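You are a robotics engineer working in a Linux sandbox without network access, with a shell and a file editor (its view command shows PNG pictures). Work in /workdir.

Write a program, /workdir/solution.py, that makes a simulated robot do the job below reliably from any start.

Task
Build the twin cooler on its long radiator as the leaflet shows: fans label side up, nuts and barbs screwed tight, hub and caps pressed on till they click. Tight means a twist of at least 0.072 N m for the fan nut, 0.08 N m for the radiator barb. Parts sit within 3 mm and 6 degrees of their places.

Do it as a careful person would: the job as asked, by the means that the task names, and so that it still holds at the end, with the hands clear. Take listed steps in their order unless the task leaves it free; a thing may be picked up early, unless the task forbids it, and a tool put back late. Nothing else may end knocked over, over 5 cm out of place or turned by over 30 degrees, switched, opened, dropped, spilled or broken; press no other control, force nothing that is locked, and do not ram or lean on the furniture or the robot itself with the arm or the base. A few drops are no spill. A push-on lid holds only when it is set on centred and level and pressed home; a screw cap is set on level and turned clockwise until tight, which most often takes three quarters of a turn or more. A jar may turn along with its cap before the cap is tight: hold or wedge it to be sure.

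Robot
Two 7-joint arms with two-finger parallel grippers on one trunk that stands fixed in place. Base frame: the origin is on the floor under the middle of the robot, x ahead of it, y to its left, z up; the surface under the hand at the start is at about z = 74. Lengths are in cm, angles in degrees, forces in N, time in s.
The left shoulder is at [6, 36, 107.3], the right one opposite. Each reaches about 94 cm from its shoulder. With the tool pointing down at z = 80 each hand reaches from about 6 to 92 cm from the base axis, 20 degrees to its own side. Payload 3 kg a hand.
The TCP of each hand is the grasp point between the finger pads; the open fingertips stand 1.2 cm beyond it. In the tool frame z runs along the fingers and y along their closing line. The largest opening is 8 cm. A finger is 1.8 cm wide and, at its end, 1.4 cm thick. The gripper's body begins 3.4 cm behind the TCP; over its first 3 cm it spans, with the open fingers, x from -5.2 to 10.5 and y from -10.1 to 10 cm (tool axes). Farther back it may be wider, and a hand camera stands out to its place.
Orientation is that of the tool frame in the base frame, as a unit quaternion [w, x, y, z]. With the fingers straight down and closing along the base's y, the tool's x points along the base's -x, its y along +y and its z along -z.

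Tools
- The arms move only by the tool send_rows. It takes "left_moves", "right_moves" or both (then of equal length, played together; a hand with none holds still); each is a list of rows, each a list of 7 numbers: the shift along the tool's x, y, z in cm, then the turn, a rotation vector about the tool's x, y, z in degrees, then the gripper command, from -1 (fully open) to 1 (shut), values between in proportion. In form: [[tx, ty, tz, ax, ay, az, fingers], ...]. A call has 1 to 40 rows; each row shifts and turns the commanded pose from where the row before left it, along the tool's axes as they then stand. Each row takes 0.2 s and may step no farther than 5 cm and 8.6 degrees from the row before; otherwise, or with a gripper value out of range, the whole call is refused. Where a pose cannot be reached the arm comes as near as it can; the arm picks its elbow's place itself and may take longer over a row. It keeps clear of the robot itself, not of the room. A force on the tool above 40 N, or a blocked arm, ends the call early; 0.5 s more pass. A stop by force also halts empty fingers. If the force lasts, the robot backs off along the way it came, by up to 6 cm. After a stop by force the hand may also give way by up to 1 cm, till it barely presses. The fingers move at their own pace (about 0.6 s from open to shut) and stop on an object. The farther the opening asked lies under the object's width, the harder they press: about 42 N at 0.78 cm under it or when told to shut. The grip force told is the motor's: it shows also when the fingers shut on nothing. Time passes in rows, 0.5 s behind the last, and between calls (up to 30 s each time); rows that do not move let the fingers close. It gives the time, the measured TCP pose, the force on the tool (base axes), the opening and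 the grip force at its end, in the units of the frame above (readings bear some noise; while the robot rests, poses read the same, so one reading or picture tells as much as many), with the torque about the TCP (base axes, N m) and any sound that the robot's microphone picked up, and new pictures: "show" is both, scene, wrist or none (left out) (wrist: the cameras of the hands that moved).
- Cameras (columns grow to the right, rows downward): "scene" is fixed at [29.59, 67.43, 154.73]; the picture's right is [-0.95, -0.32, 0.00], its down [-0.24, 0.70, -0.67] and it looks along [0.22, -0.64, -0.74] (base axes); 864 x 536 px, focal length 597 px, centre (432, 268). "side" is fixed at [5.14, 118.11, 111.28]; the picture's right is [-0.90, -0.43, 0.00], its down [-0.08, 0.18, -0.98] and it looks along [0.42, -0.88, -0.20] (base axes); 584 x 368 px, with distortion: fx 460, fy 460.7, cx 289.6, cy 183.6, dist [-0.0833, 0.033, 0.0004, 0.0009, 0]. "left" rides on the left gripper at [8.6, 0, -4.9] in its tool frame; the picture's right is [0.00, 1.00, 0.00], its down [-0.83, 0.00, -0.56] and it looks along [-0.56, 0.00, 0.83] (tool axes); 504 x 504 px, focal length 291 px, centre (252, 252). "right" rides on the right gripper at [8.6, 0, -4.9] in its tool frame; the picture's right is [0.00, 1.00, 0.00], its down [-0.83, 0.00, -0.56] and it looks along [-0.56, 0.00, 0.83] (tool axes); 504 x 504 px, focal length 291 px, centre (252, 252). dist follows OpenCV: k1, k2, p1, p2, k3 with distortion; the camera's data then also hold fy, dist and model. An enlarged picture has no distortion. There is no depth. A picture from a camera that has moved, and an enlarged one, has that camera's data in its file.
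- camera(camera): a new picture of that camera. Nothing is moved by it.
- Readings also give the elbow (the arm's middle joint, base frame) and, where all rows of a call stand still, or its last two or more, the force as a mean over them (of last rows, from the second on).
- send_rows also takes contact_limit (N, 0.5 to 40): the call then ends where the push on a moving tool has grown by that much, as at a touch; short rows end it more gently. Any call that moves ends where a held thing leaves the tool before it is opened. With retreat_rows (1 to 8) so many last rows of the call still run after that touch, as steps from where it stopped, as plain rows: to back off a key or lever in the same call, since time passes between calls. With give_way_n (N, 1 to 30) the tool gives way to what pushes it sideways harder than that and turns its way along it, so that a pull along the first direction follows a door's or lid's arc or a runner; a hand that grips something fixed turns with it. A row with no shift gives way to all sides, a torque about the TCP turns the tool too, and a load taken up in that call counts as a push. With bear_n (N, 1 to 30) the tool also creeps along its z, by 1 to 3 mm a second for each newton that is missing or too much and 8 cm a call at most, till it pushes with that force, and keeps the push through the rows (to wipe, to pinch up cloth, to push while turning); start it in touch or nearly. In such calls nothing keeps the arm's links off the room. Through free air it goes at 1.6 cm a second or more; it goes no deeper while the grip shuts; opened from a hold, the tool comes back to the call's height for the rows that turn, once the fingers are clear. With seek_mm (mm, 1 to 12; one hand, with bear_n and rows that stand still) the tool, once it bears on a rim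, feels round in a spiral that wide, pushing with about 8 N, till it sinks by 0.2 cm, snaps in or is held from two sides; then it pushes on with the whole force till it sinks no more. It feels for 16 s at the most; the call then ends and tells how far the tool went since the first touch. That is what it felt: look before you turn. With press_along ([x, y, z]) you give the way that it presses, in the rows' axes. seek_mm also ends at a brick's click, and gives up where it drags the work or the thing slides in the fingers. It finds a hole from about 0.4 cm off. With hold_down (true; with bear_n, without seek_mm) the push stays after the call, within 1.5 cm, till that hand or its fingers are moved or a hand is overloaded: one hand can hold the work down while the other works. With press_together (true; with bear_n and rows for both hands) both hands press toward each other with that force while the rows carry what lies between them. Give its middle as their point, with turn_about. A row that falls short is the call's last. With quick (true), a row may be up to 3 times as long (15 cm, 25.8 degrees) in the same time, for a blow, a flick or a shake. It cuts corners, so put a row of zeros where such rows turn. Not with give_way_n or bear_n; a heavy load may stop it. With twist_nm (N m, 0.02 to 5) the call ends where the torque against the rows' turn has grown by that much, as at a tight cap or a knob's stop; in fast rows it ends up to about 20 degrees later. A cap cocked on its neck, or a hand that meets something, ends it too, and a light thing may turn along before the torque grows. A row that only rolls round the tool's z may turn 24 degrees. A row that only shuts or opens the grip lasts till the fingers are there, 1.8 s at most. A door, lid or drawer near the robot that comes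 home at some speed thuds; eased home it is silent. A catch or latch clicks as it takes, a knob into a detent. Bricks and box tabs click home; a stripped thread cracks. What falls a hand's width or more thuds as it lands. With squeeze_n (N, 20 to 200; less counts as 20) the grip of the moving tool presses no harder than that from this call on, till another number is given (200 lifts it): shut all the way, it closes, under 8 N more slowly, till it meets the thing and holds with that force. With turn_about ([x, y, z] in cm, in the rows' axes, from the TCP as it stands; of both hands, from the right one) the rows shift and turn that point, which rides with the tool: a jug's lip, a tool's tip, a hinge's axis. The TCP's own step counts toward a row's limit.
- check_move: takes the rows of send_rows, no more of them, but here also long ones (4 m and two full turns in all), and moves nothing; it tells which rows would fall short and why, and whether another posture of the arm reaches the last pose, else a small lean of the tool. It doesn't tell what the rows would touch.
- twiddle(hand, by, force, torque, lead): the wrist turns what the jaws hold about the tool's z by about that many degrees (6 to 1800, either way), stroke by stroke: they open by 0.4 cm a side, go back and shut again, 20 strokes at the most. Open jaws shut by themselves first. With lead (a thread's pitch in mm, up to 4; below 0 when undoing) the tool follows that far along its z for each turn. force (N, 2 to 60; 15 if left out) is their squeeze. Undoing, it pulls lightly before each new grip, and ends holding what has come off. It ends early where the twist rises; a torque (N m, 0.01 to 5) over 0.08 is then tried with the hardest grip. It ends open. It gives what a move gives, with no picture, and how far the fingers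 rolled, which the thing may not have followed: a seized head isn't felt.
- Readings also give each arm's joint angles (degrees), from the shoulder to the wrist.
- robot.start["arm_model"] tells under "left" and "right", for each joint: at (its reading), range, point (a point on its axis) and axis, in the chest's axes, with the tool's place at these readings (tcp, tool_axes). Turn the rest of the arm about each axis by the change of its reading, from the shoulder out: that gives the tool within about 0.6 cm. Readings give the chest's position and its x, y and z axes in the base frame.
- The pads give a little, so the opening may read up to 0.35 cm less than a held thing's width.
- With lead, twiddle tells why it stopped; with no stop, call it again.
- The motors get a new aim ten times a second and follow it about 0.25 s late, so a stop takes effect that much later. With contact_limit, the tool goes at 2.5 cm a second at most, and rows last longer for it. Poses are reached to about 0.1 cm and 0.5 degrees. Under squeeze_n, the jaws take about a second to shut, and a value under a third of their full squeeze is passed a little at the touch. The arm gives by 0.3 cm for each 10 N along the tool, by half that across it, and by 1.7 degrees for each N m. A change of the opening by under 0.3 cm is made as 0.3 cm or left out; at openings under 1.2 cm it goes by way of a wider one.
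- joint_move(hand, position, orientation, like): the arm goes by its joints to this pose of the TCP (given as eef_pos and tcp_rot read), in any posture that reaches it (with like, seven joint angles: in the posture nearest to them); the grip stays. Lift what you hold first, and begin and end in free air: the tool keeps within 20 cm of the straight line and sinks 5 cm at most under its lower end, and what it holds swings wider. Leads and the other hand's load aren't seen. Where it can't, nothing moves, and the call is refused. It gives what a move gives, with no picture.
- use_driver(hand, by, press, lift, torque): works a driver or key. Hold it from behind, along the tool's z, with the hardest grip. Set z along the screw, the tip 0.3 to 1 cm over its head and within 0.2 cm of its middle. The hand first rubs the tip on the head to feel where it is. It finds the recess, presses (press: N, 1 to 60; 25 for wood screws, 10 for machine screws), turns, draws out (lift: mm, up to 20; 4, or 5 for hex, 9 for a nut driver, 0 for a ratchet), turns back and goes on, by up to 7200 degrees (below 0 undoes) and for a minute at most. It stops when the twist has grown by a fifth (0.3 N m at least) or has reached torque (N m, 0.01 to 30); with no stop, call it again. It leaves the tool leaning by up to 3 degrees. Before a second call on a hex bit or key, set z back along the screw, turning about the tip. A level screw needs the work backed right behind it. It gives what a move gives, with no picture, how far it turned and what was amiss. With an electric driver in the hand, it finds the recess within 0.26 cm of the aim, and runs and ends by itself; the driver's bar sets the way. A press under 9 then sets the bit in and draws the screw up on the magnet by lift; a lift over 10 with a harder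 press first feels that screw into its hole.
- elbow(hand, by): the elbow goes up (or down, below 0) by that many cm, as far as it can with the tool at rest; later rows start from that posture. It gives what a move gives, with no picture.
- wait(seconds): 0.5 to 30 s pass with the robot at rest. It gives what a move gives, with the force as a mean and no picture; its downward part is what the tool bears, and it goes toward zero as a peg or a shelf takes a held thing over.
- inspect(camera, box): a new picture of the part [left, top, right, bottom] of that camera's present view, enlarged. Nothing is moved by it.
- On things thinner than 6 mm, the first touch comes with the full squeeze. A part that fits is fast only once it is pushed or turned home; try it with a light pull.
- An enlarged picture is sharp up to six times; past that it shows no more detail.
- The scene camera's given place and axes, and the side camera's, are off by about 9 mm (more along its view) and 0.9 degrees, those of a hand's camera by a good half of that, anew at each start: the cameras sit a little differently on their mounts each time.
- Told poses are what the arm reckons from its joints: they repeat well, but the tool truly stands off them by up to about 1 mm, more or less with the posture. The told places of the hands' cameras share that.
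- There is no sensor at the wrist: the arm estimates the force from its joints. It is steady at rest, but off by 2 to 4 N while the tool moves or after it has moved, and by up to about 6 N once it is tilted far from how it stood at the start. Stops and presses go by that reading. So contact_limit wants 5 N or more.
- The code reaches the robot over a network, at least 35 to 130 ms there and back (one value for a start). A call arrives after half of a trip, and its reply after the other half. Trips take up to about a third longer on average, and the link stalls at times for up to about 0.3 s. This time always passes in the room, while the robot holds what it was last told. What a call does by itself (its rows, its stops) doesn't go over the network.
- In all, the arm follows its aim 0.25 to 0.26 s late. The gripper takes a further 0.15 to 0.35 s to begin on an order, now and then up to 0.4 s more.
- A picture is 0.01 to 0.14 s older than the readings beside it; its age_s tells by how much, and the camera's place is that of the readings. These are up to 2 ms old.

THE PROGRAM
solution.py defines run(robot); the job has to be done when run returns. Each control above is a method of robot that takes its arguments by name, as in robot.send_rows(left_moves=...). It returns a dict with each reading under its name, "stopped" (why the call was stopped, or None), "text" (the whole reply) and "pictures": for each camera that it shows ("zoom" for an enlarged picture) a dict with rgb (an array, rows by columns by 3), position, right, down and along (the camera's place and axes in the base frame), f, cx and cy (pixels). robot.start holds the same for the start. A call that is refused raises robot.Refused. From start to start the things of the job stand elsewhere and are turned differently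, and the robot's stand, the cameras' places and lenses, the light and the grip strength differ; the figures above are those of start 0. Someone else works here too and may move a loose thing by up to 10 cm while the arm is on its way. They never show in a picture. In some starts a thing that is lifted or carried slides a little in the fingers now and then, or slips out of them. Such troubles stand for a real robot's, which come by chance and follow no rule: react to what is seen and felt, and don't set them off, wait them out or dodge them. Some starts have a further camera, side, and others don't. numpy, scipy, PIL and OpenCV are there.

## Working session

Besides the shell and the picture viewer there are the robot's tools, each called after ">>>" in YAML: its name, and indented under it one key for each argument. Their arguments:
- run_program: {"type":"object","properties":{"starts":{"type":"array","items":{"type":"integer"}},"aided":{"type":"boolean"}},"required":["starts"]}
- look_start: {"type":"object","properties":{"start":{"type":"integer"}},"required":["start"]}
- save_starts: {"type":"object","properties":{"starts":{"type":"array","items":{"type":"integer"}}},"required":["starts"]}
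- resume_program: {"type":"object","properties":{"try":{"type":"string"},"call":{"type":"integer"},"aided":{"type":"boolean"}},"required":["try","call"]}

Start 0 reads:
time: 0.0
left_eef_pos: [48.14, 6.18, 103.83]
left_tcp_rot: [0.0, -0.001, 1.0, 0.0]
left_ft_force: [0.0, 0.0, 0.0]
left_wrist_torque: [0.0, 0.0, 0.0]
left_width: 8.0
left_gripper_force: 0.1
left_joint angles: [29.1, -3.3, 6.1, 127.5, 0.4, 55.8, 35.0]
left_elbow: [11.18, 32.13, 139.29]
right_eef_pos: [43.24, -33.22, 103.94]
right_tcp_rot: [0.0, 0.0, 1.0, 0.0]
right_ft_force: [0.0, 0.0, 0.0]
right_wrist_torque: [0.0, 0.0, 0.0]
right_width: 8.0
right_gripper_force: 0.0
right_joint angles: [0.7, -28.9, 3.5, 152.4, 2.1, 56.5, 2.6]
right_elbow: [-2.1, -35.6, 138.89]
chest position: [0.0, 0.01, 107.3]
chest axes: [[1.0, 0.0, 0.0], [0.0, 1.0, 0.0], [0.0, 0.0, 1.0]]
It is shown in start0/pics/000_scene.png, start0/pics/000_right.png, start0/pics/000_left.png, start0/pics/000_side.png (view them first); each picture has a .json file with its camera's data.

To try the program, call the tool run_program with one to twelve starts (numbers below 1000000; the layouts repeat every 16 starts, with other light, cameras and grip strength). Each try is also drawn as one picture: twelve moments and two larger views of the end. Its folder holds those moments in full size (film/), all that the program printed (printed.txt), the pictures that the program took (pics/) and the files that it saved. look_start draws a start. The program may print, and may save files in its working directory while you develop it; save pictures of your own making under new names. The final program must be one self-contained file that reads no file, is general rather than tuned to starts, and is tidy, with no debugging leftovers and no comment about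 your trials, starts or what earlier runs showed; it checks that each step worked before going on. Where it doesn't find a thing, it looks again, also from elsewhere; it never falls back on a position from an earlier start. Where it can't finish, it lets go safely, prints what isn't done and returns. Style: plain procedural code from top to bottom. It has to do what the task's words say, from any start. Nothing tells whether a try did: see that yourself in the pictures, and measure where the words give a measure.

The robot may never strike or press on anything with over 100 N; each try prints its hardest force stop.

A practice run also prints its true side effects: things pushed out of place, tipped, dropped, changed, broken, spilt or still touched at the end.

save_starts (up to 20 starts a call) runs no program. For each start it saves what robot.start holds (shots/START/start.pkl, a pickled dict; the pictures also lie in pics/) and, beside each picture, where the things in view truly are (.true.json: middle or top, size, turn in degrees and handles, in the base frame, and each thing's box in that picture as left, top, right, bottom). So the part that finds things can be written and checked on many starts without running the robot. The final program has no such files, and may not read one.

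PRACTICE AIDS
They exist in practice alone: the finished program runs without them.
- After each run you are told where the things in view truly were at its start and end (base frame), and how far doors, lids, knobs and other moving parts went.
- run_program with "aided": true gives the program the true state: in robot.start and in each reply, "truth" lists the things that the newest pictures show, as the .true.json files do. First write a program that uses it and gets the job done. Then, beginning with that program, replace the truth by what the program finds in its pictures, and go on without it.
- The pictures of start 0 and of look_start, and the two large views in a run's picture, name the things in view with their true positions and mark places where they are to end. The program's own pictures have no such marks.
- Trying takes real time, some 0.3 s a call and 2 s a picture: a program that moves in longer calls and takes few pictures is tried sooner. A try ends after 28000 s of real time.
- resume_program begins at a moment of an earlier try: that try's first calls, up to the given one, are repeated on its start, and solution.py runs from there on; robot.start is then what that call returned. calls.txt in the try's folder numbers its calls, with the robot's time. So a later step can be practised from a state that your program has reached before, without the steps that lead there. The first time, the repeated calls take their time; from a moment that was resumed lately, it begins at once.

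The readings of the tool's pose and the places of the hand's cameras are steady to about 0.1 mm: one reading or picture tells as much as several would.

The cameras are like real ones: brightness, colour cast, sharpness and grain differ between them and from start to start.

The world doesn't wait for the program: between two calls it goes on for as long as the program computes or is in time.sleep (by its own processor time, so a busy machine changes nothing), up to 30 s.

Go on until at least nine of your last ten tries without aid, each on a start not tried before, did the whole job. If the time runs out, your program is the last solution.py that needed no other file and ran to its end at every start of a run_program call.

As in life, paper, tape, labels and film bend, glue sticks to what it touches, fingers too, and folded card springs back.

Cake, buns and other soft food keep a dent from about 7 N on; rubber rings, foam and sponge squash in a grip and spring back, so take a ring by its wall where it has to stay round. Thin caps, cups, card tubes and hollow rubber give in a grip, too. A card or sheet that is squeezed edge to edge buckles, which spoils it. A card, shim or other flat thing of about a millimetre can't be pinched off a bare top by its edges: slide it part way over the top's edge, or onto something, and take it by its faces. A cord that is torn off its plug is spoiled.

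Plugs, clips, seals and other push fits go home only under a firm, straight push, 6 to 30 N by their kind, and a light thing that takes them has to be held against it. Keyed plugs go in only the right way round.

```bash
cd /workdir; ls -laR . | head -50; cat start0/pics/*.json
```

```text
.:
total 16
drwxr-xr-x  4 agent agent 4096 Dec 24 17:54 .
drwxr-xr-x 22 root  root  4096 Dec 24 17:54 ..
drwxr-xr-x  2 agent agent 4096 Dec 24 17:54 pics
drwxr-xr-x  3 agent agent 4096 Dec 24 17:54 start0

./pics:
total 8
drwxr-xr-x 2 agent agent 4096 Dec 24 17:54 .
drwxr-xr-x 4 agent agent 4096 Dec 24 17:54 ..

./start0:
total 12
drwxr-xr-x 3 agent agent 4096 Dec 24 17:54 .
drwxr-xr-x 4 agent agent 4096 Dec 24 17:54 ..
drwxr-xr-x 2 agent agent 4096 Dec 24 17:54 pics

./start0/pics:
total 1672
drwxr-xr-x 2 agent agent   4096 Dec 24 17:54 .
drwxr-xr-x 3 agent agent   4096 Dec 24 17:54 ..
-rw-r--r-- 1 agent agent    192 Jan  1  1970 000_left.json
-rw-r--r-- 1 agent agent 401891 Jan  1  1970 000_left.png
-rw-r--r-- 1 agent agent    194 Jan  1  1970 000_right.json
-rw-r--r-- 1 agent agent 294873 Jan  1  1970 000_right.png
-rw-r--r-- 1 agent agent    197 Jan  1  1970 000_scene.json
-rw-r--r-- 1 agent agent 711262 Jan  1  1970 000_scene.png
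-rw-r--r-- 1 agent agent    274 Jan  1  1970 000_side.json
-rw-r--r-- 1 agent agent 271330 Jan  1  1970 000_side.png
{"position": [39.59, 6.16, 108.66], "right": [-0.0014, 1.0, 0.0009], "down": [0.8267, 0.0007, 0.5627], "along": [0.5627, 0.0015, -0.8267], "f": 291.1, "cx": 252.0, "cy": 252.0, "age_s": 0.055}{"position": [34.6, -33.22, 108.79], "right": [-0.0007, 1.0, 0.0013], "down": [0.8268, -0.0001, 0.5626], "along": [0.5626, 0.0015, -0.8268], "f": 291.1, "cx": 252.0, "cy": 252.0, "age_s": 0.023}{"position": [29.59, 67.43, 154.73], "right": [-0.9473, -0.3203, 0.0], "down": [-0.2373, 0.7019, -0.6716], "along": [0.2151, -0.6362, -0.7409], "f": 596.9, "cx": 432.0, "cy": 268.0, "age_s": 0.112}{"position": [5.14, 118.11, 111.28], "right": [-0.9025, -0.4306, 0.0], "down": [-0.0847, 0.1775, -0.9805], "along": [0.4222, -0.8849, -0.1966], "f": 460.0, "cx": 289.6, "cy": 183.6, "fy": 460.7, "dist": [-0.0833, 0.033, 0.0004, 0.0009, 0], "model": "radial", "age_s": 0.103}
```

View /workdir/start0/pics/000_scene.png

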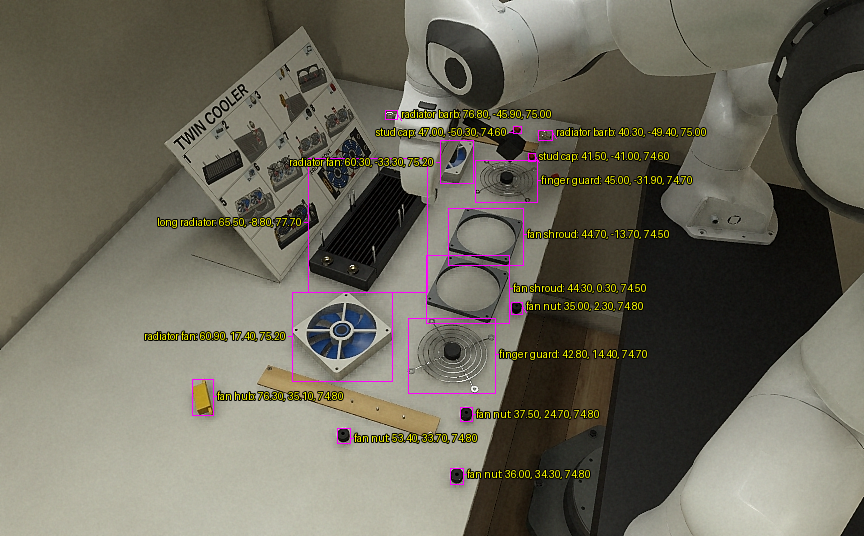

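View /workdir/start0/pics/000_right.png

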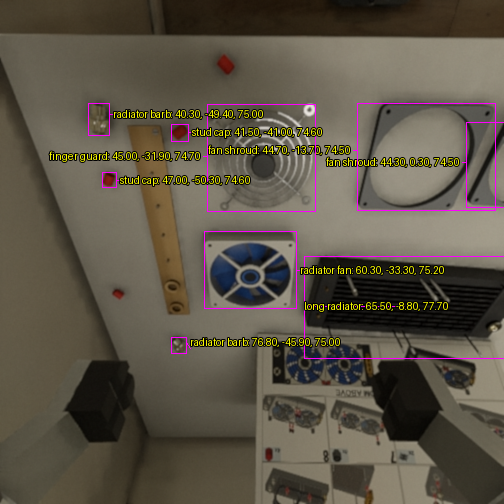

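View /workdir/start0/pics/000_left.png

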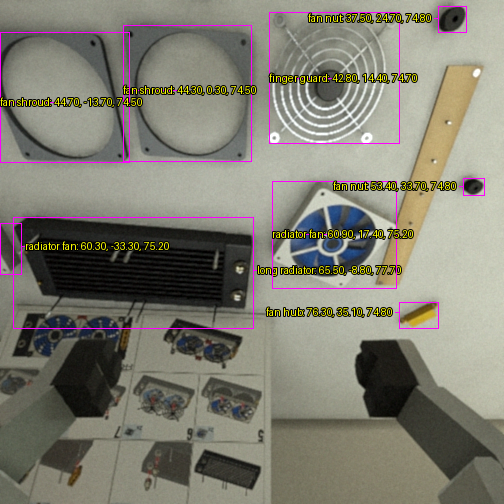

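View /workdir/start0/pics/000_side.png

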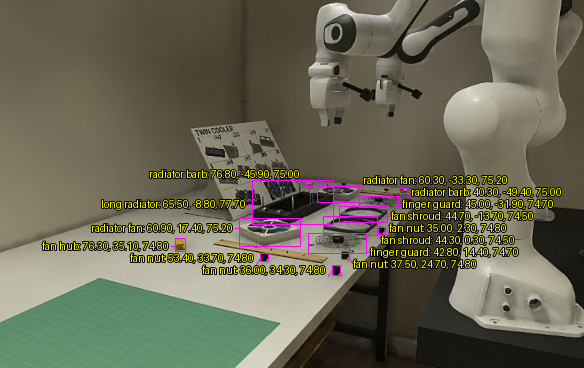

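>>> save_starts:
  starts: [0,1,2,3,4,5,6,7,8,9,10,11,12,13,14,15]

```text
shots/0: start.pkl, pics/000_scene.true.json, pics/000_right.true.json, pics/000_left.true.json, pics/000_side.true.json
shots/1: start.pkl, pics/000_scene.true.json, pics/000_right.true.json, pics/000_left.true.json, pics/000_side.true.json
shots/2: start.pkl, pics/000_scene.true.json, pics/000_right.true.json, pics/000_left.true.json, pics/000_side.true.json
shots/3: start.pkl, pics/000_scene.true.json, pics/000_right.true.json, pics/000_left.true.json, pics/000_side.true.json
shots/4: start.pkl, pics/000_scene.true.json, pics/000_right.true.json, pics/000_left.true.json, pics/000_side.true.json
shots/5: start.pkl, pics/000_scene.true.json, pics/000_right.true.json, pics/000_left.true.json, pics/000_side.true.json
shots/6: start.pkl, pics/000_scene.true.json, pics/000_right.true.json, pics/000_left.true.json, pics/000_side.true.json
shots/7: start.pkl, pics/000_scene.true.json, pics/000_right.true.json, pics/000_left.true.json, pics/000_side.true.json
shots/8: start.pkl, pics/000_scene.true.json, pics/000_right.true.json, pics/000_left.true.json, pics/000_side.true.json
shots/9: start.pkl, pics/000_scene.true.json, pics/000_right.true.json, pics/000_left.true.json, pics/000_side.true.json
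shots/10: start.pkl, pics/000_scene.true.json, pics/000_right.true.json, pics/000_left.true.json, pics/000_side.true.json
shots/11: start.pkl, pics/000_scene.true.json, pics/000_right.true.json, pics/000_left.true.json, pics/000_side.true.json
shots/12: start.pkl, pics/000_scene.true.json, pics/000_right.true.json, pics/000_left.true.json, pics/000_side.true.json
shots/13: start.pkl, pics/000_scene.true.json, pics/000_right.true.json, pics/000_left.true.json, pics/000_side.true.json
shots/14: start.pkl, pics/000_scene.true.json, pics/000_right.true.json, pics/000_left.true.json, pics/000_side.true.json
shots/15: start.pkl, pics/000_scene.true.json, pics/000_right.true.json, pics/000_left.true.json, pics/000_side.true.json
```

```bash
cd /workdir; ls -R shots | head -40; nproc; free -g; python3 -c "import cv2, scipy, numpy, sys; print(cv2.__version__, scipy.__version__, numpy.__version__, sys.version)"; pip list 2>/dev/null
```

```text
shots:
0
1
10
11
12
13
14
15
2
3
4
5
6
7
8
9

shots/0:
pics
start.pkl

shots/0/pics:
000_left.json
000_left.png
000_left.true.json
000_right.json
000_right.png
000_right.true.json
000_scene.json
000_scene.png
000_scene.true.json
000_side.json
000_side.png
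000_side.true.json

shots/1:
pics
start.pkl

2
               total        used        free      shared  buff/cache   available
Mem:               3           0           3           0           0           3
Swap:              0           0           0
4.12.0 1.16.1 2.3.5 3.13.15 (main, Aug  5 2026, 12:25:43) [GCC 15.3.0]
```

```bash
cd /workdir; cat shots/0/pics/000_scene.true.json; echo; python3 -c "
import pickle
d=pickle.load(open('shots/0/start.pkl','rb'))
for k,v in d.items():
    if k=='pictures':
        for c,p in v.items(): print(c,{a:(b if a!='rgb' else b.shape) for a,b in p.items()})
    else: print(k,v)
"
```

```text
{"time_s": 0.0, "things": [{"name": "long radiator", "centre": [65.5, -8.8, 77.7], "size": [30.4, 12.0, 7.4], "yaw": 85.0, "tilt": 0, "foot_top_z": [74.0, 81.3], "box": [308, 158, 427, 292]}, {"name": "fan shroud", "centre": [44.3, 0.3, 74.5], "size": [12.0, 11.9, 1.0], "yaw": -93.0, "tilt": 0, "foot_top_z": [74.0, 75.0], "box": [426, 255, 509, 323]}, {"name": "radiator fan", "centre": [60.9, 17.4, 75.2], "size": [12.0, 11.9, 2.5], "yaw": -116.0, "tilt": 0, "foot_top_z": [74.0, 76.5], "box": [292, 292, 392, 381]}, {"name": "finger guard", "centre": [42.8, 14.4, 74.7], "size": [11.7, 11.5, 1.5], "yaw": -90.0, "tilt": 0, "foot_top_z": [74.0, 75.5], "box": [408, 318, 495, 393]}, {"name": "fan shroud", "centre": [44.7, -13.7, 74.5], "size": [12.0, 11.9, 1.0], "yaw": -91.0, "tilt": 0, "foot_top_z": [74.0, 75.0], "box": [448, 208, 523, 265]}, {"name": "radiator fan", "centre": [60.3, -33.3, 75.2], "size": [12.0, 11.9, 2.5], "yaw": -90.0, "tilt": 0, "foot_top_z": [74.0, 76.5], "box": [440, 140, 473, 183]}, {"name": "finger guard", "centre": [45.0, -31.9, 74.7], "size": [11.7, 11.5, 1.5], "yaw": -85.0, "tilt": 0, "foot_top_z": [74.0, 75.5], "box": [475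, 160, 537, 202]}, {"name": "radiator barb", "centre": [76.8, -45.9, 75.0], "size": [2.0, 2.0, 2.9], "yaw": -64.0, "tilt": 90, "foot_top_z": [73.7, 76.2], "box": [385, 110, 397, 119]}, {"name": "radiator barb", "centre": [40.3, -49.4, 75.0], "size": [2.0, 2.0, 2.9], "yaw": 165.0, "tilt": 90, "foot_top_z": [74.0, 76.0], "box": [538, 130, 552, 140]}, {"name": "fan hub", "centre": [76.3, 35.1, 74.8], "size": [1.6, 6.4, 2.0], "yaw": 88.0, "tilt": 90, "foot_top_z": [74.0, 75.6], "box": [192, 379, 213, 415]}, {"name": "fan nut", "centre": [37.5, 24.7, 74.8], "size": [1.8, 1.8, 1.6], "yaw": -51.0, "tilt": 0, "foot_top_z": [74.0, 75.6], "box": [460, 407, 472, 421]}, {"name": "fan nut", "centre": [36.0, 34.3, 74.8], "size": [1.8, 1.8, 1.6], "yaw": -175.0, "tilt": 0, "foot_top_z": [74.0, 75.6], "box": [450, 468, 463, 484]}, {"name": "fan nut", "centre": [53.4, 33.7, 74.8], "size": [1.8, 1.8, 1.6], "yaw": 62.0, "tilt": 0, "foot_top_z": [74.0, 75.6], "box": [337, 428, 350, 443]}, {"name": "fan nut", "centre": [35.0, 2.3, 74.8], "size": [1.8, 1.8, 1.6], "yaw": 173.0, "tilt": 0, "foot_top_z": [74.0, 75.6], "box": [511, 302, 522, 314]}, {"name": "stud cap", "centre": [41.5, -41.0, 74.6], "size": [1.2, 1.2, 1.5], "yaw": 123.0, "tilt": 90, "foot_top_z": [74.0, 75.2], "box": [528, 153, 535, 161]}, {"name": "stud cap", "centre": [47.0, -50.3, 74.6], "size": [1.2, 1.2, 1.5], "yaw": -30.0, "tilt": 90, "foot_top_z": [74.0, 75.2], "box": [513, 126, 521, 133]}]}
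stopped None
text time: 0.0
left_eef_pos: [48.14, 6.18, 103.83]
left_tcp_rot: [0.0, -0.001, 1.0, 0.0]
left_ft_force: [0.0, 0.0, 0.0]
left_wrist_torque: [0.0, 0.0, 0.0]
left_width: 8.0
left_gripper_force: 0.1
left_joint angles: [29.1, -3.3, 6.1, 127.5, 0.4, 55.8, 35.0]
left_elbow: [11.18, 32.13, 139.29]
right_eef_pos: [43.24, -33.22, 103.94]
right_tcp_rot: [0.0, 0.0, 1.0, 0.0]
right_ft_force: [0.0, 0.0, 0.0]
right_wrist_torque: [0.0, 0.0, 0.0]
right_width: 8.0
right_gripper_force: 0.0
right_joint angles: [0.7, -28.9, 3.5, 152.4, 2.1, 56.5, 2.6]
right_elbow: [-2.1, -35.6, 138.89]
chest position: [0.0, 0.01, 107.3]
chest axes: [[1.0, 0.0, 0.0], [0.0, 1.0, 0.0], [0.0, 0.0, 1.0]]
time 0.0
left_eef_pos [48.14, 6.18, 103.83]
left_tcp_rot [0.0, -0.001, 1.0, 0.0]
left_ft_force [0.0, 0.0, 0.0]
left_wrist_torque [0.0, 0.0, 0.0]
left_width 8.0
left_gripper_force 0.1
left_joint angles [29.1, -3.3, 6.1, 127.5, 0.4, 55.8, 35.0]
left_elbow [11.18, 32.13, 139.29]
right_eef_pos [43.24, -33.22, 103.94]
right_tcp_rot [0.0, 0.0, 1.0, 0.0]
right_ft_force [0.0, 0.0, 0.0]
right_wrist_torque [0.0, 0.0, 0.0]
right_width 8.0
right_gripper_force 0.0
right_joint angles [0.7, -28.9, 3.5, 152.4, 2.1, 56.5, 2.6]
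right_elbow [-2.1, -35.6, 138.89]
chest position [0.0, 0.01, 107.3]
chest axes [[1.0, 0.0, 0.0], [0.0, 1.0, 0.0], [0.0, 0.0, 1.0]]
scene {'position': array([ 29.59,  67.43, 154.73]), 'right': array([-0.9473, -0.3203,  0.    ]), 'down': array([-0.2373,  0.7019, -0.6716]), 'along': array([ 0.2151, -0.6362, -0.7409]), 'f': 596.9, 'cx': 432.0, 'cy': 268.0, 'age_s': 0.112, 'rgb': (536, 864, 3)}
right {'position': array([ 34.6 , -33.22, 108.79]), 'right': array([-7.0e-04,  1.0e+00,  1.3e-03]), 'down': array([ 8.268e-01, -1.000e-04,  5.626e-01]), 'along': array([ 0.5626,  0.0015, -0.8268]), 'f': 291.1, 'cx': 252.0, 'cy': 252.0, 'age_s': 0.023, 'rgb': (504, 504, 3)}
left {'position': array([ 39.59,   6.16, 108.66]), 'right': array([-1.4e-03,  1.0e+00,  9.0e-04]), 'down': array([8.267e-01, 7.000e-04, 5.627e-01]), 'along': array([ 0.5627,  0.0015, -0.8267]), 'f': 291.1, 'cx': 252.0, 'cy': 252.0, 'age_s': 0.055, 'rgb': (504, 504, 3)}
side {'position': array([  5.14, 118.11, 111.28]), 'right': array([-0.9025, -0.4306,  0.    ]), 'down': array([-0.0847,  0.1775, -0.9805]), 'along': array([ 0.4222, -0.8849, -0.1966]), 'f': 460.0, 'cx': 289.6, 'cy': 183.6, 'fy': 460.7, 'dist': array([-0.0833,  0.033 ,  0.0004,  0.0009,  0.    ]), 'model': 'radial', 'age_s': 0.103, 'rgb': (368, 584, 3)}
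arm_model {'left': {'at': [29.1, -3.26, 6.11, 127.48, 0.42, 55.77, 35.02], 'range': [[-164.0, 164.0], [-99.0, 99.0], [-164.0, 164.0], [6.0, 174.0], [-164.0, 164.0], [-33.0, 179.0], [-209.0, 119.0]], 'point': [[6.0, 36.0, 0.0], [6.0, 36.0, 0.0], [4.43, 36.88, 31.55], [11.16, 32.12, 32.02], [40.94, 11.22, 17.23], [40.94, 11.22, 17.23], [48.15, 6.18, 6.53]], 'axis': [[0.0, 0.0, -1.0], [0.4863, 0.8738, 0.0], [0.0498, -0.0277, -0.9984], [0.5765, 0.8171, 0.0061], [-0.6775, 0.4738, 0.5626], [0.5731, 0.8195, 0.0], [0.0001, -0.0001, 1.0]], 'slides': [False, False, False, False, False, False, False], 'tcp': [48.15, 6.18, -3.47], 'tool_axes': [[-1.0, -0.001, 0.0001], [-0.001, 1.0, 0.0001], [-0.0001, 0.0001, -1.0]]}, 'right': {'at': [0.71, -28.9, 3.47, 152.39, 2.05, 56.49, 2.59], 'range': [[-164.0, 164.0], [-99.0, 99.0], [-164.0, 164.0], [6.0, 174.0], [-164.0, 164.0], [-33.0, 179.0], [-209.0, 119.0]], 'point': [[6.0, -36.0, 0.0], [6.0, -36.0, 0.0], [-9.27, -36.19, 27.66], [-2.07, -35.6, 31.64], [34.45, -33.62, 17.32], [34.45, -33.62, 17.32], [43.24, -33.22, 6.62]], 'axis': [[0.0, 0.0, 1.0], [-0.0125, 0.9999, 0.0], [-0.4833, -0.006, 0.8754], [-0.0655, 0.9974, -0.0293], [0.8329, 0.0385, -0.5521], [-0.0457, 0.999, 0.0006], [-0.0001, 0.0006, -1.0]], 'slides': [False, False, False, False, False, False, False], 'tcp': [43.24, -33.21, -3.38], 'tool_axes': [[-1.0, -0.0005, 0.0001], [-0.0005, 1.0, 0.0006], [-0.0001, 0.0006, -1.0]]}}
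```

```bash
cd /workdir; cat > solution.py <<'EOF'
import numpy as np
from PIL import Image
def run(robot):
    print([m for m in dir(robot) if not m.startswith('_')])
    for t in robot.start.get('truth', []): print(t)
    r = robot.inspect(camera='scene', box=[160, 20, 400, 290])
    print(r['text']); print({k:(v if k!='rgb' else v.shape) for k,v in r['pictures']['zoom'].items()})
    r = robot.inspect(camera='left', box=[0, 300, 270, 504])
    r = robot.inspect(camera='right', box=[240, 320, 504, 504])
    r = robot.inspect(camera='scene', box=[290, 160, 440, 300])
    r = robot.inspect(camera='scene', box=[250, 340, 450, 460])
    r = robot.inspect(camera='right', box=[80, 90, 240, 250])
    r = robot.inspect(camera='right', box=[120, 250, 240, 370])
EOF
```

```text
(no output)
```

>>> run_program:
  starts: [0]
  aided: true

```text
start 0: the program ran to its end; ended at 1 s after 7 calls; force stops 0; side effects: none; picture: runs/002_start0/film.png
truly, at the start (base frame, cm): long radiator middle [65.5, -8.8, 77.7], turned 85.0 degrees; fan shroud middle [44.3, 0.3, 74.5], turned -93.0 degrees; radiator fan middle [60.9, 17.4, 75.2], turned -116.0 degrees; finger guard middle [42.8, 14.4, 74.7], turned -90.0 degrees; fan shroud middle [44.7, -13.7, 74.5], turned -91.0 degrees; radiator fan middle [60.3, -33.3, 75.2], turned -90.0 degrees; finger guard middle [45.0, -31.9, 74.7], turned -85.0 degrees; radiator barb middle [76.8, -45.9, 75.0], turned -64.0 degrees; radiator barb middle [40.3, -49.4, 75.0], turned 165.0 degrees; fan hub middle [76.3, 35.1, 74.8], turned 88.0 degrees; fan nut middle [37.5, 24.7, 74.8], turned -51.0 degrees; fan nut middle [36.0, 34.3, 74.8], turned -175.0 degrees; fan nut middle [53.4, 33.7, 74.8], turned 62.0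 degrees; fan nut middle [35.0, 2.3, 74.8], turned 173.0 degrees; stud cap middle [41.5, -41.0, 74.6], turned 123.0 degrees; stud cap middle [47.0, -50.3, 74.6], turned -30.0 degrees
truly, at the end (base frame, cm): long radiator middle [65.5, -8.8, 77.7], turned 85.0 degrees; fan shroud middle [44.3, 0.3, 74.5], turned -93.0 degrees; radiator fan middle [60.9, 17.4, 75.2], turned -116.0 degrees; finger guard middle [42.8, 14.4, 74.7], turned -90.0 degrees; fan shroud middle [44.7, -13.7, 74.5], turned -91.0 degrees; radiator fan middle [60.3, -33.3, 75.2], turned -90.0 degrees; finger guard middle [45.0, -31.9, 74.7], turned -85.0 degrees; radiator barb middle [76.8, -45.9, 75.0], turned -64.0 degrees; radiator barb middle [40.3, -49.4, 75.0], turned 165.0 degrees; fan hub middle [76.3, 35.1, 74.8], turned 88.0 degrees; fan nut middle [37.5, 24.7, 74.8], turned -51.0 degrees; fan nut middle [36.0, 34.3, 74.8], turned -175.0 degrees; fan nut middle [53.4, 33.7, 74.8], turned 62.0 degrees; fan nut middle [35.0, 2.3, 74.8], turned 173.0 degrees; stud cap middle [41.5, -41.0, 74.6], turned 123.0 degrees; stud cap middle [47.0, -50.3, 74.6], turned -30.0 degrees
['Refused', 'start']
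{'name': 'long radiator', 'centre': [65.5, -8.8, 77.7], 'size': [30.4, 12.0, 7.4], 'yaw': 85.0, 'tilt': 0, 'foot_top_z': [74.0, 81.3]}
{'name': 'fan shroud', 'centre': [44.3, 0.3, 74.5], 'size': [12.0, 11.9, 1.0], 'yaw': -93.0, 'tilt': 0, 'foot_top_z': [74.0, 75.0]}
{'name': 'radiator fan', 'centre': [60.9, 17.4, 75.2], 'size': [12.0, 11.9, 2.5], 'yaw': -116.0, 'tilt': 0, 'foot_top_z': [74.0, 76.5]}
{'name': 'finger guard', 'centre': [42.8, 14.4, 74.7], 'size': [11.7, 11.5, 1.5], 'yaw': -90.0, 'tilt': 0, 'foot_top_z': [74.0, 75.5]}
{'name': 'fan shroud', 'centre': [44.7, -13.7, 74.5], 'size': [12.0, 11.9, 1.0], 'yaw': -91.0, 'tilt': 0, 'foot_top_z': [74.0, 75.0]}
{'name': 'radiator fan', 'centre': [60.3, -33.3, 75.2], 'size': [12.0, 11.9, 2.5], 'yaw': -90.0, 'tilt': 0, 'foot_top_z': [74.0, 76.5]}
{'name': 'finger guard', 'centre': [45.0, -31.9, 74.7], 'size': [11.7, 11.5, 1.5], 'yaw': -85.0, 'tilt': 0, 'foot_top_z': [74.0, 75.5]}
{'name': 'radiator barb', 'centre': [76.8, -45.9, 75.0], 'size': [2.0, 2.0, 2.9], 'yaw': -64.0, 'tilt': 90, 'foot_top_z': [73.7, 76.2]}
{'name': 'radiator barb', 'centre': [40.3, -49.4, 75.0], 'size': [2.0, 2.0, 2.9], 'yaw': 165.0, 'tilt': 90, 'foot_top_z': [74.0, 76.0]}
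{'name': 'fan hub', 'centre': [76.3, 35.1, 74.8], 'size': [1.6, 6.4, 2.0], 'yaw': 88.0, 'tilt': 90, 'foot_top_z': [74.0, 75.6]}
{'name': 'fan nut', 'centre': [37.5, 24.7, 74.8], 'size': [1.8, 1.8, 1.6], 'yaw': -51.0, 'tilt': 0, 'foot_top_z': [74.0, 75.6]}
{'name': 'fan nut', 'centre': [36.0, 34.3, 74.8], 'size': [1.8, 1.8, 1.6], 'yaw': -175.0, 'tilt': 0, 'foot_top_z': [74.0, 75.6]}
{'name': 'fan nut', 'centre': [53.4, 33.7, 74.8], 'size': [1.8, 1.8, 1.6], 'yaw': 62.0, 'tilt': 0, 'foot_top_z': [74.0, 75.6]}
{'name': 'fan nut', 'centre': [35.0, 2.3, 74.8], 'size': [1.8, 1.8, 1.6], 'yaw': 173.0, 'tilt': 0, 'foot_top_z': [74.0, 75.6]}
{'name': 'stud cap', 'centre': [41.5, -41.0, 74.6], 'size': [1.2, 1.2, 1.5], 'yaw': 123.0, 'tilt': 90, 'foot_top_z': [74.0, 75.2]}
{'name': 'stud cap', 'centre': [47.0, -50.3, 74.6], 'size': [1.2, 1.2, 1.5], 'yaw': -30.0, 'tilt': 90, 'foot_top_z': [74.0, 75.2]}
1.99 times; it has an f, cx and cy of its own
{'position': array([ 29.59,  67.43, 154.73]), 'right': array([-0.9473, -0.3203,  0.    ]), 'down': array([-0.2373,  0.7019, -0.6716]), 'along': array([ 0.2151, -0.6362, -0.7409]), 'f': 1185.0, 'cx': 733.7, 'cy': 492.3, 'age_s': 0.125, 'rgb': (536, 864, 3)}
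```

```bash
cd /workdir; ls -R runs/002_start0; cat runs/002_start0/calls.txt
```

```text
runs/002_start0:
calls.txt
film
film.png
pics
printed.txt
solution.py

runs/002_start0/film:
00_0s.png
01_0s.png
02_0s.png
03_0s.png
04_0s.png
05_0s.png
06_1s.png
07_1s.png
08_1s.png
09_1s.png
10_1s.png
11_1s.png

runs/002_start0/pics:
000_left.json
000_left.png
000_right.json
000_right.png
000_scene.json
000_scene.png
000_side.json
000_side.png
001_zoom.json
001_zoom.png
002_zoom.json
002_zoom.png
003_zoom.json
003_zoom.png
004_zoom.json
004_zoom.png
005_zoom.json
005_zoom.png
006_zoom.json
006_zoom.png
007_zoom.json
007_zoom.png
1 0.1 s inspect
2 0.2 s inspect
3 0.2 s inspect
4 0.3 s inspect
5 0.5 s inspect
6 0.6 s inspect
7 0.6 s inspect
```

View /workdir/runs/002_start0/film.png

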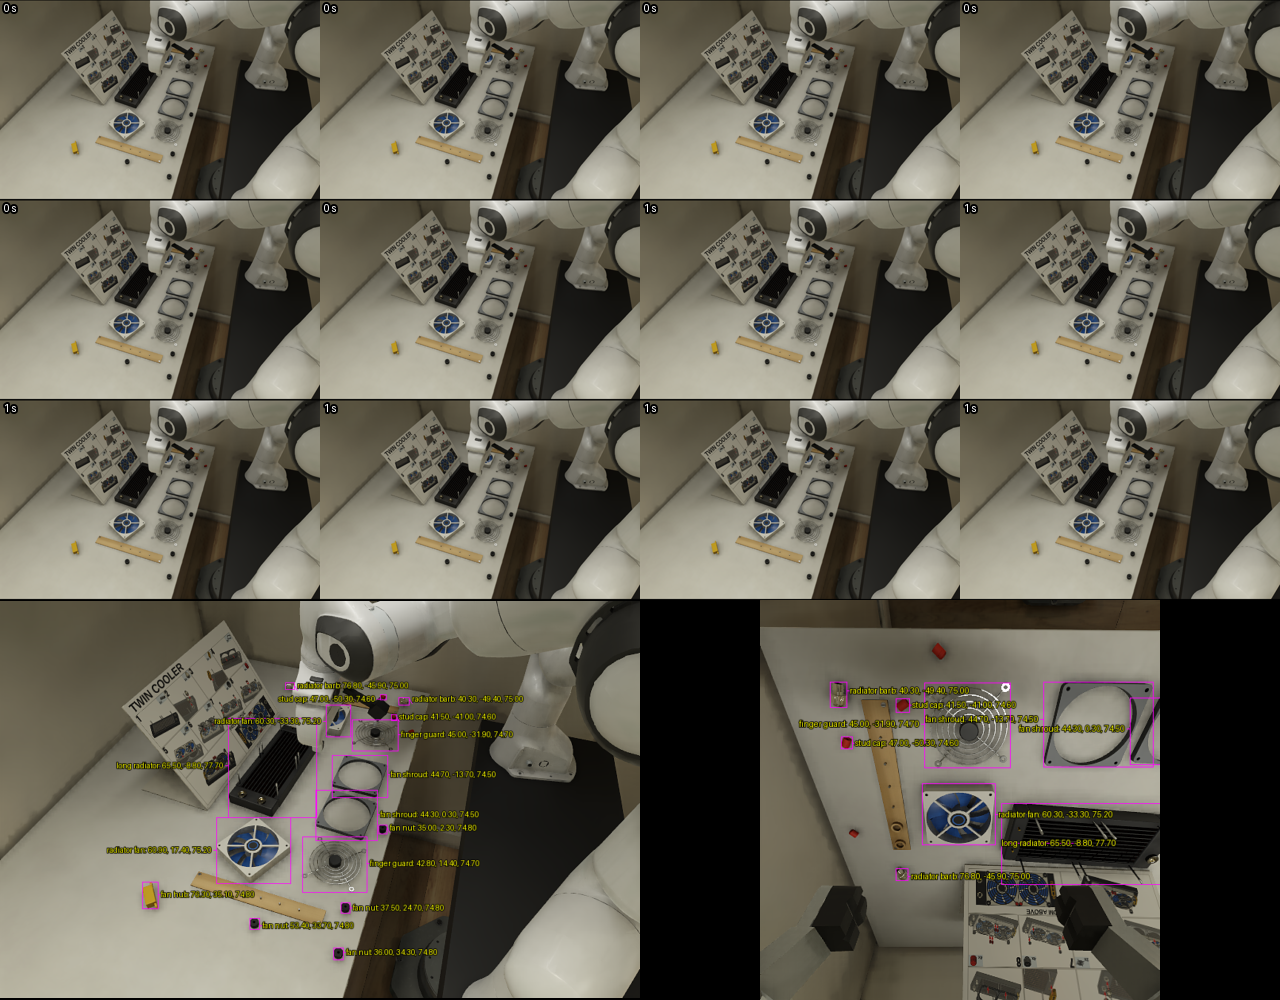

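View /workdir/runs/002_start0/pics/001_zoom.png

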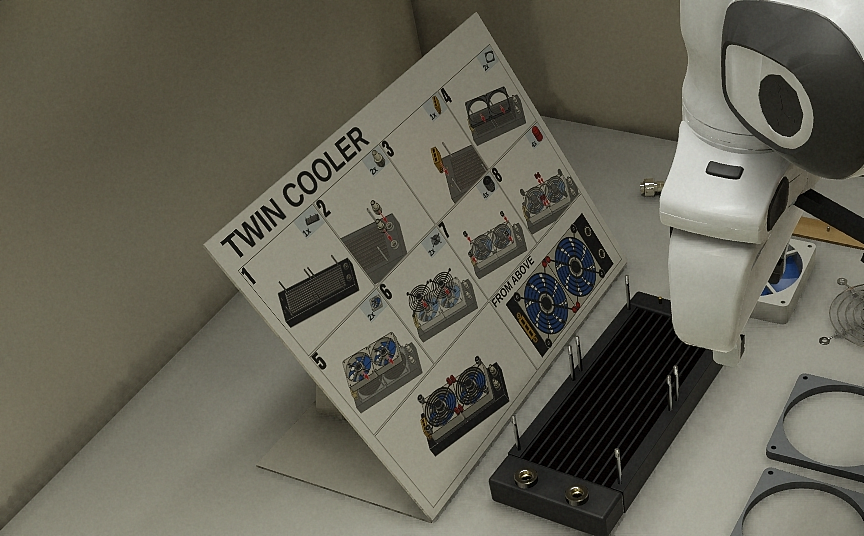

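View /workdir/runs/002_start0/pics/004_zoom.png

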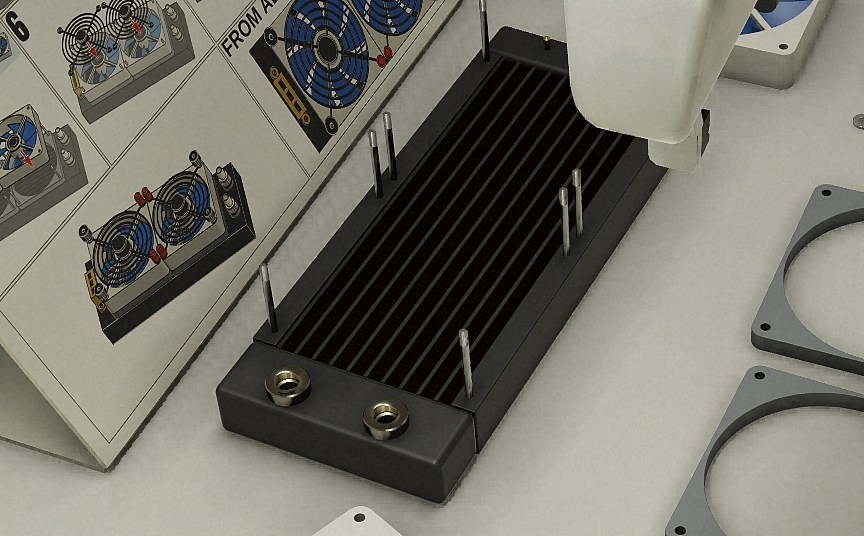

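View /workdir/runs/002_start0/pics/005_zoom.png

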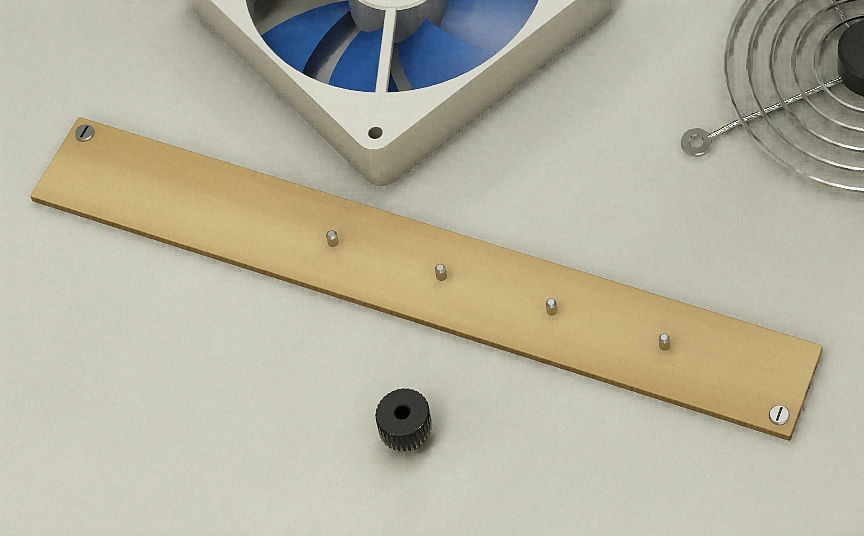

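View /workdir/runs/002_start0/pics/006_zoom.png

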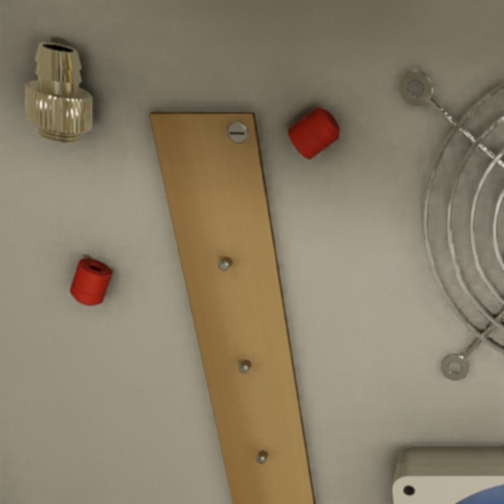

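View /workdir/runs/002_start0/pics/007_zoom.png

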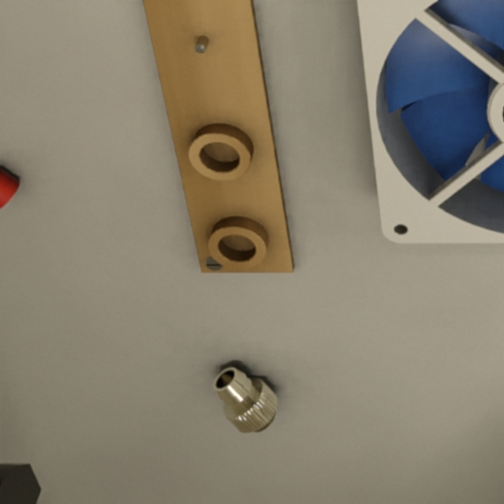

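```bash
cd /workdir; cat > solution.py <<'EOF'
import numpy as np
from PIL import Image
def run(robot):
    for b in ([165,120,265,200],[200,80,300,170],[240,40,340,130],[200,160,300,250],[230,120,330,210],[270,80,370,170],[240,170,340,260],[290,110,390,210]):
        r = robot.inspect(camera='scene', box=b)
EOF
python3 - <<'EOF'
import pickle, numpy as np
from PIL import Image
ims=[]
for s in range(16):
    d=pickle.load(open(f'/workdir/shots/{s}/start.pkl','rb'))
    p=d['pictures']
    print(s, list(p), p['scene']['position'], p['scene']['along'], p['scene']['f'], p['scene']['rgb'].shape, p['left']['f'], p['left']['rgb'].shape, d['left_eef_pos'], d['right_eef_pos'], d['chest position'])
    ims.append(np.array(Image.fromarray(p['scene']['rgb']).resize((864,536))))
for k in range(4):
    a=ims[4*k:4*k+4]
    Image.fromarray(np.vstack([np.hstack(a[:2]),np.hstack(a[2:])])).save(f'/workdir/pics/ov{k}.png')
EOF
```

```text
0 ['scene', 'right', 'left', 'side'] [ 29.59  67.43 154.73] [ 0.2151 -0.6362 -0.7409] 596.9 (536, 864, 3) 291.1 (504, 504, 3) [48.14, 6.18, 103.83] [43.24, -33.22, 103.94] [0.0, 0.01, 107.3]
1 ['scene', 'right', 'left', 'side'] [ 66.76  63.32 150.12] [-0.2089 -0.695  -0.688 ] 507.9 (536, 864, 3) 291.1 (504, 504, 3) [48.22, 5.49, 102.78] [43.91, -45.74, 108.93] [0.01, 0.0, 107.3]
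2 ['scene', 'right', 'left', 'side'] [ 67.81  73.46 142.59] [-0.2474 -0.7512 -0.612 ] 594.3 (536, 864, 3) 291.1 (504, 504, 3) [55.32, 2.48, 103.7] [33.87, -34.84, 109.01] [-0.01, 0.01, 107.3]
3 ['scene', 'right', 'left', 'side'] [ 85.96  78.75 116.16] [-0.4054 -0.835  -0.3721] 664.6 (536, 864, 3) 291.1 (504, 504, 3) [67.49, 12.82, 101.34] [42.49, -29.51, 99.6] [0.0, -0.01, 107.29]
4 ['scene', 'right', 'left', 'side'] [ 99.33  44.9  157.34] [-0.3829 -0.4992 -0.7773] 570.7 (536, 864, 3) 291.1 (504, 504, 3) [65.67, 17.71, 100.39] [56.77, -34.24, 105.78] [-0.01, -0.01, 107.29]
5 ['scene', 'right', 'left', 'side'] [ 91.48 -39.09 214.5 ] [-0.2742  0.1324 -0.9525] 736.3 (536, 864, 3) 291.1 (504, 504, 3) [48.48, -1.18, 102.29] [39.16, -42.93, 102.56] [0.01, 0.0, 107.3]
6 ['scene', 'right', 'left', 'side'] [  2.81  84.06 116.48] [ 0.464  -0.8145 -0.3483] 710.1 (536, 864, 3) 291.1 (504, 504, 3) [55.21, 10.78, 101.16] [42.05, -31.38, 98.57] [-0.02, 0.0, 107.31]
7 ['scene', 'right', 'left', 'side'] [ 27.6    6.73 188.55] [ 0.3106 -0.2189 -0.925 ] 648.4 (536, 864, 3) 291.1 (504, 504, 3) [52.47, -2.58, 99.32] [37.34, -46.75, 109.17] [0.0, 0.02, 107.3]
8 ['scene', 'right', 'left', 'side'] [ -8.32  -1.59 149.66] [ 0.5974 -0.117  -0.7933] 340.6 (536, 864, 3) 291.1 (504, 504, 3) [54.46, -0.92, 108.36] [34.17, -40.81, 106.8] [0.01, 0.01, 107.3]
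9 ['scene', 'right', 'left', 'side'] [ 31.67  69.55 151.17] [ 0.2501 -0.6746 -0.6945] 665.5 (536, 864, 3) 291.1 (504, 504, 3) [48.02, 6.73, 103.87] [47.98, -38.2, 103.48] [-0.0, 0.01, 107.3]
10 ['scene', 'right', 'left', 'side'] [ 47.12  27.48 219.3 ] [-0.0184 -0.2173 -0.9759] 693.2 (536, 864, 3) 291.1 (504, 504, 3) [59.84, 12.92, 104.3] [46.6, -30.15, 104.58] [-0.0, -0.01, 107.31]
11 ['scene', 'right', 'left', 'side'] [ 10.46  62.36 141.69] [ 0.4955 -0.5946 -0.6332] 696.7 (536, 864, 3) 291.1 (504, 504, 3) [57.56, 19.45, 101.92] [57.76, -30.64, 100.65] [-0.0, 0.0, 107.3]
12 ['scene', 'right', 'left', 'side'] [ 95.33  69.72 170.92] [-0.3668 -0.6464 -0.6691] 730.3 (536, 864, 3) 291.1 (504, 504, 3) [51.76, -1.06, 106.89] [38.63, -56.68, 104.9] [0.02, 0.0, 107.31]
13 ['scene', 'right', 'left', 'side'] [ 99.43   9.66 212.74] [-0.3267 -0.1056 -0.9392] 736.3 (536, 864, 3) 291.1 (504, 504, 3) [64.36, 11.22, 100.21] [60.17, -33.34, 105.99] [-0.0, -0.01, 107.31]
14 ['scene', 'right', 'left', 'side'] [ 27.26  13.96 180.01] [ 0.1809 -0.2813 -0.9424] 685.4 (536, 864, 3) 291.1 (504, 504, 3) [48.24, 5.16, 100.51] [52.04, -42.12, 102.28] [0.01, -0.0, 107.3]
15 ['scene', 'right', 'left', 'side'] [ 71.86  -1.48 183.21] [-0.2658 -0.0906 -0.9597] 605.1 (536, 864, 3) 291.1 (504, 504, 3) [40.57, 6.31, 109.35] [50.88, -41.9, 105.78] [0.03, -0.0, 107.3]
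```

>>> run_program:
  starts: [0]
  aided: true

```text
start 0: the program ran to its end; ended at 1 s after 8 calls; force stops 0; side effects: none; picture: runs/003_start0/film.png
truly, at the start (base frame, cm): long radiator middle [65.5, -8.8, 77.7], turned 85.0 degrees; fan shroud middle [44.3, 0.3, 74.5], turned -93.0 degrees; radiator fan middle [60.9, 17.4, 75.2], turned -116.0 degrees; finger guard middle [42.8, 14.4, 74.7], turned -90.0 degrees; fan shroud middle [44.7, -13.7, 74.5], turned -91.0 degrees; radiator fan middle [60.3, -33.3, 75.2], turned -90.0 degrees; finger guard middle [45.0, -31.9, 74.7], turned -85.0 degrees; radiator barb middle [76.8, -45.9, 75.0], turned -64.0 degrees; radiator barb middle [40.3, -49.4, 75.0], turned 165.0 degrees; fan hub middle [76.3, 35.1, 74.8], turned 88.0 degrees; fan nut middle [37.5, 24.7, 74.8], turned -51.0 degrees; fan nut middle [36.0, 34.3, 74.8], turned -175.0 degrees; fan nut middle [53.4, 33.7, 74.8], turned 62.0 degrees; fan nut middle [35.0, 2.3, 74.8], turned 173.0 degrees; stud cap middle [41.5, -41.0, 74.6], turned 123.0 degrees; stud cap middle [47.0, -50.3, 74.6], turned -30.0 degrees
truly, at the end (base frame, cm): long radiator middle [65.5, -8.8, 77.7], turned 85.0 degrees; fan shroud middle [44.3, 0.3, 74.5], turned -93.0 degrees; radiator fan middle [60.9, 17.4, 75.2], turned -116.0 degrees; finger guard middle [42.8, 14.4, 74.7], turned -90.0 degrees; fan shroud middle [44.7, -13.7, 74.5], turned -91.0 degrees; radiator fan middle [60.3, -33.3, 75.2], turned -90.0 degrees; finger guard middle [45.0, -31.9, 74.7], turned -85.0 degrees; radiator barb middle [76.8, -45.9, 75.0], turned -64.0 degrees; radiator barb middle [40.3, -49.4, 75.0], turned 165.0 degrees; fan hub middle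 [76.3, 35.1, 74.8], turned 88.0 degrees; fan nut middle [37.5, 24.7, 74.8], turned -51.0 degrees; fan nut middle [36.0, 34.3, 74.8], turned -175.0 degrees; fan nut middle [53.4, 33.7, 74.8], turned 62.0 degrees; fan nut middle [35.0, 2.3, 74.8], turned 173.0 degrees; stud cap middle [41.5, -41.0, 74.6], turned 123.0 degrees; stud cap middle [47.0, -50.3, 74.6], turned -30.0 degrees
```

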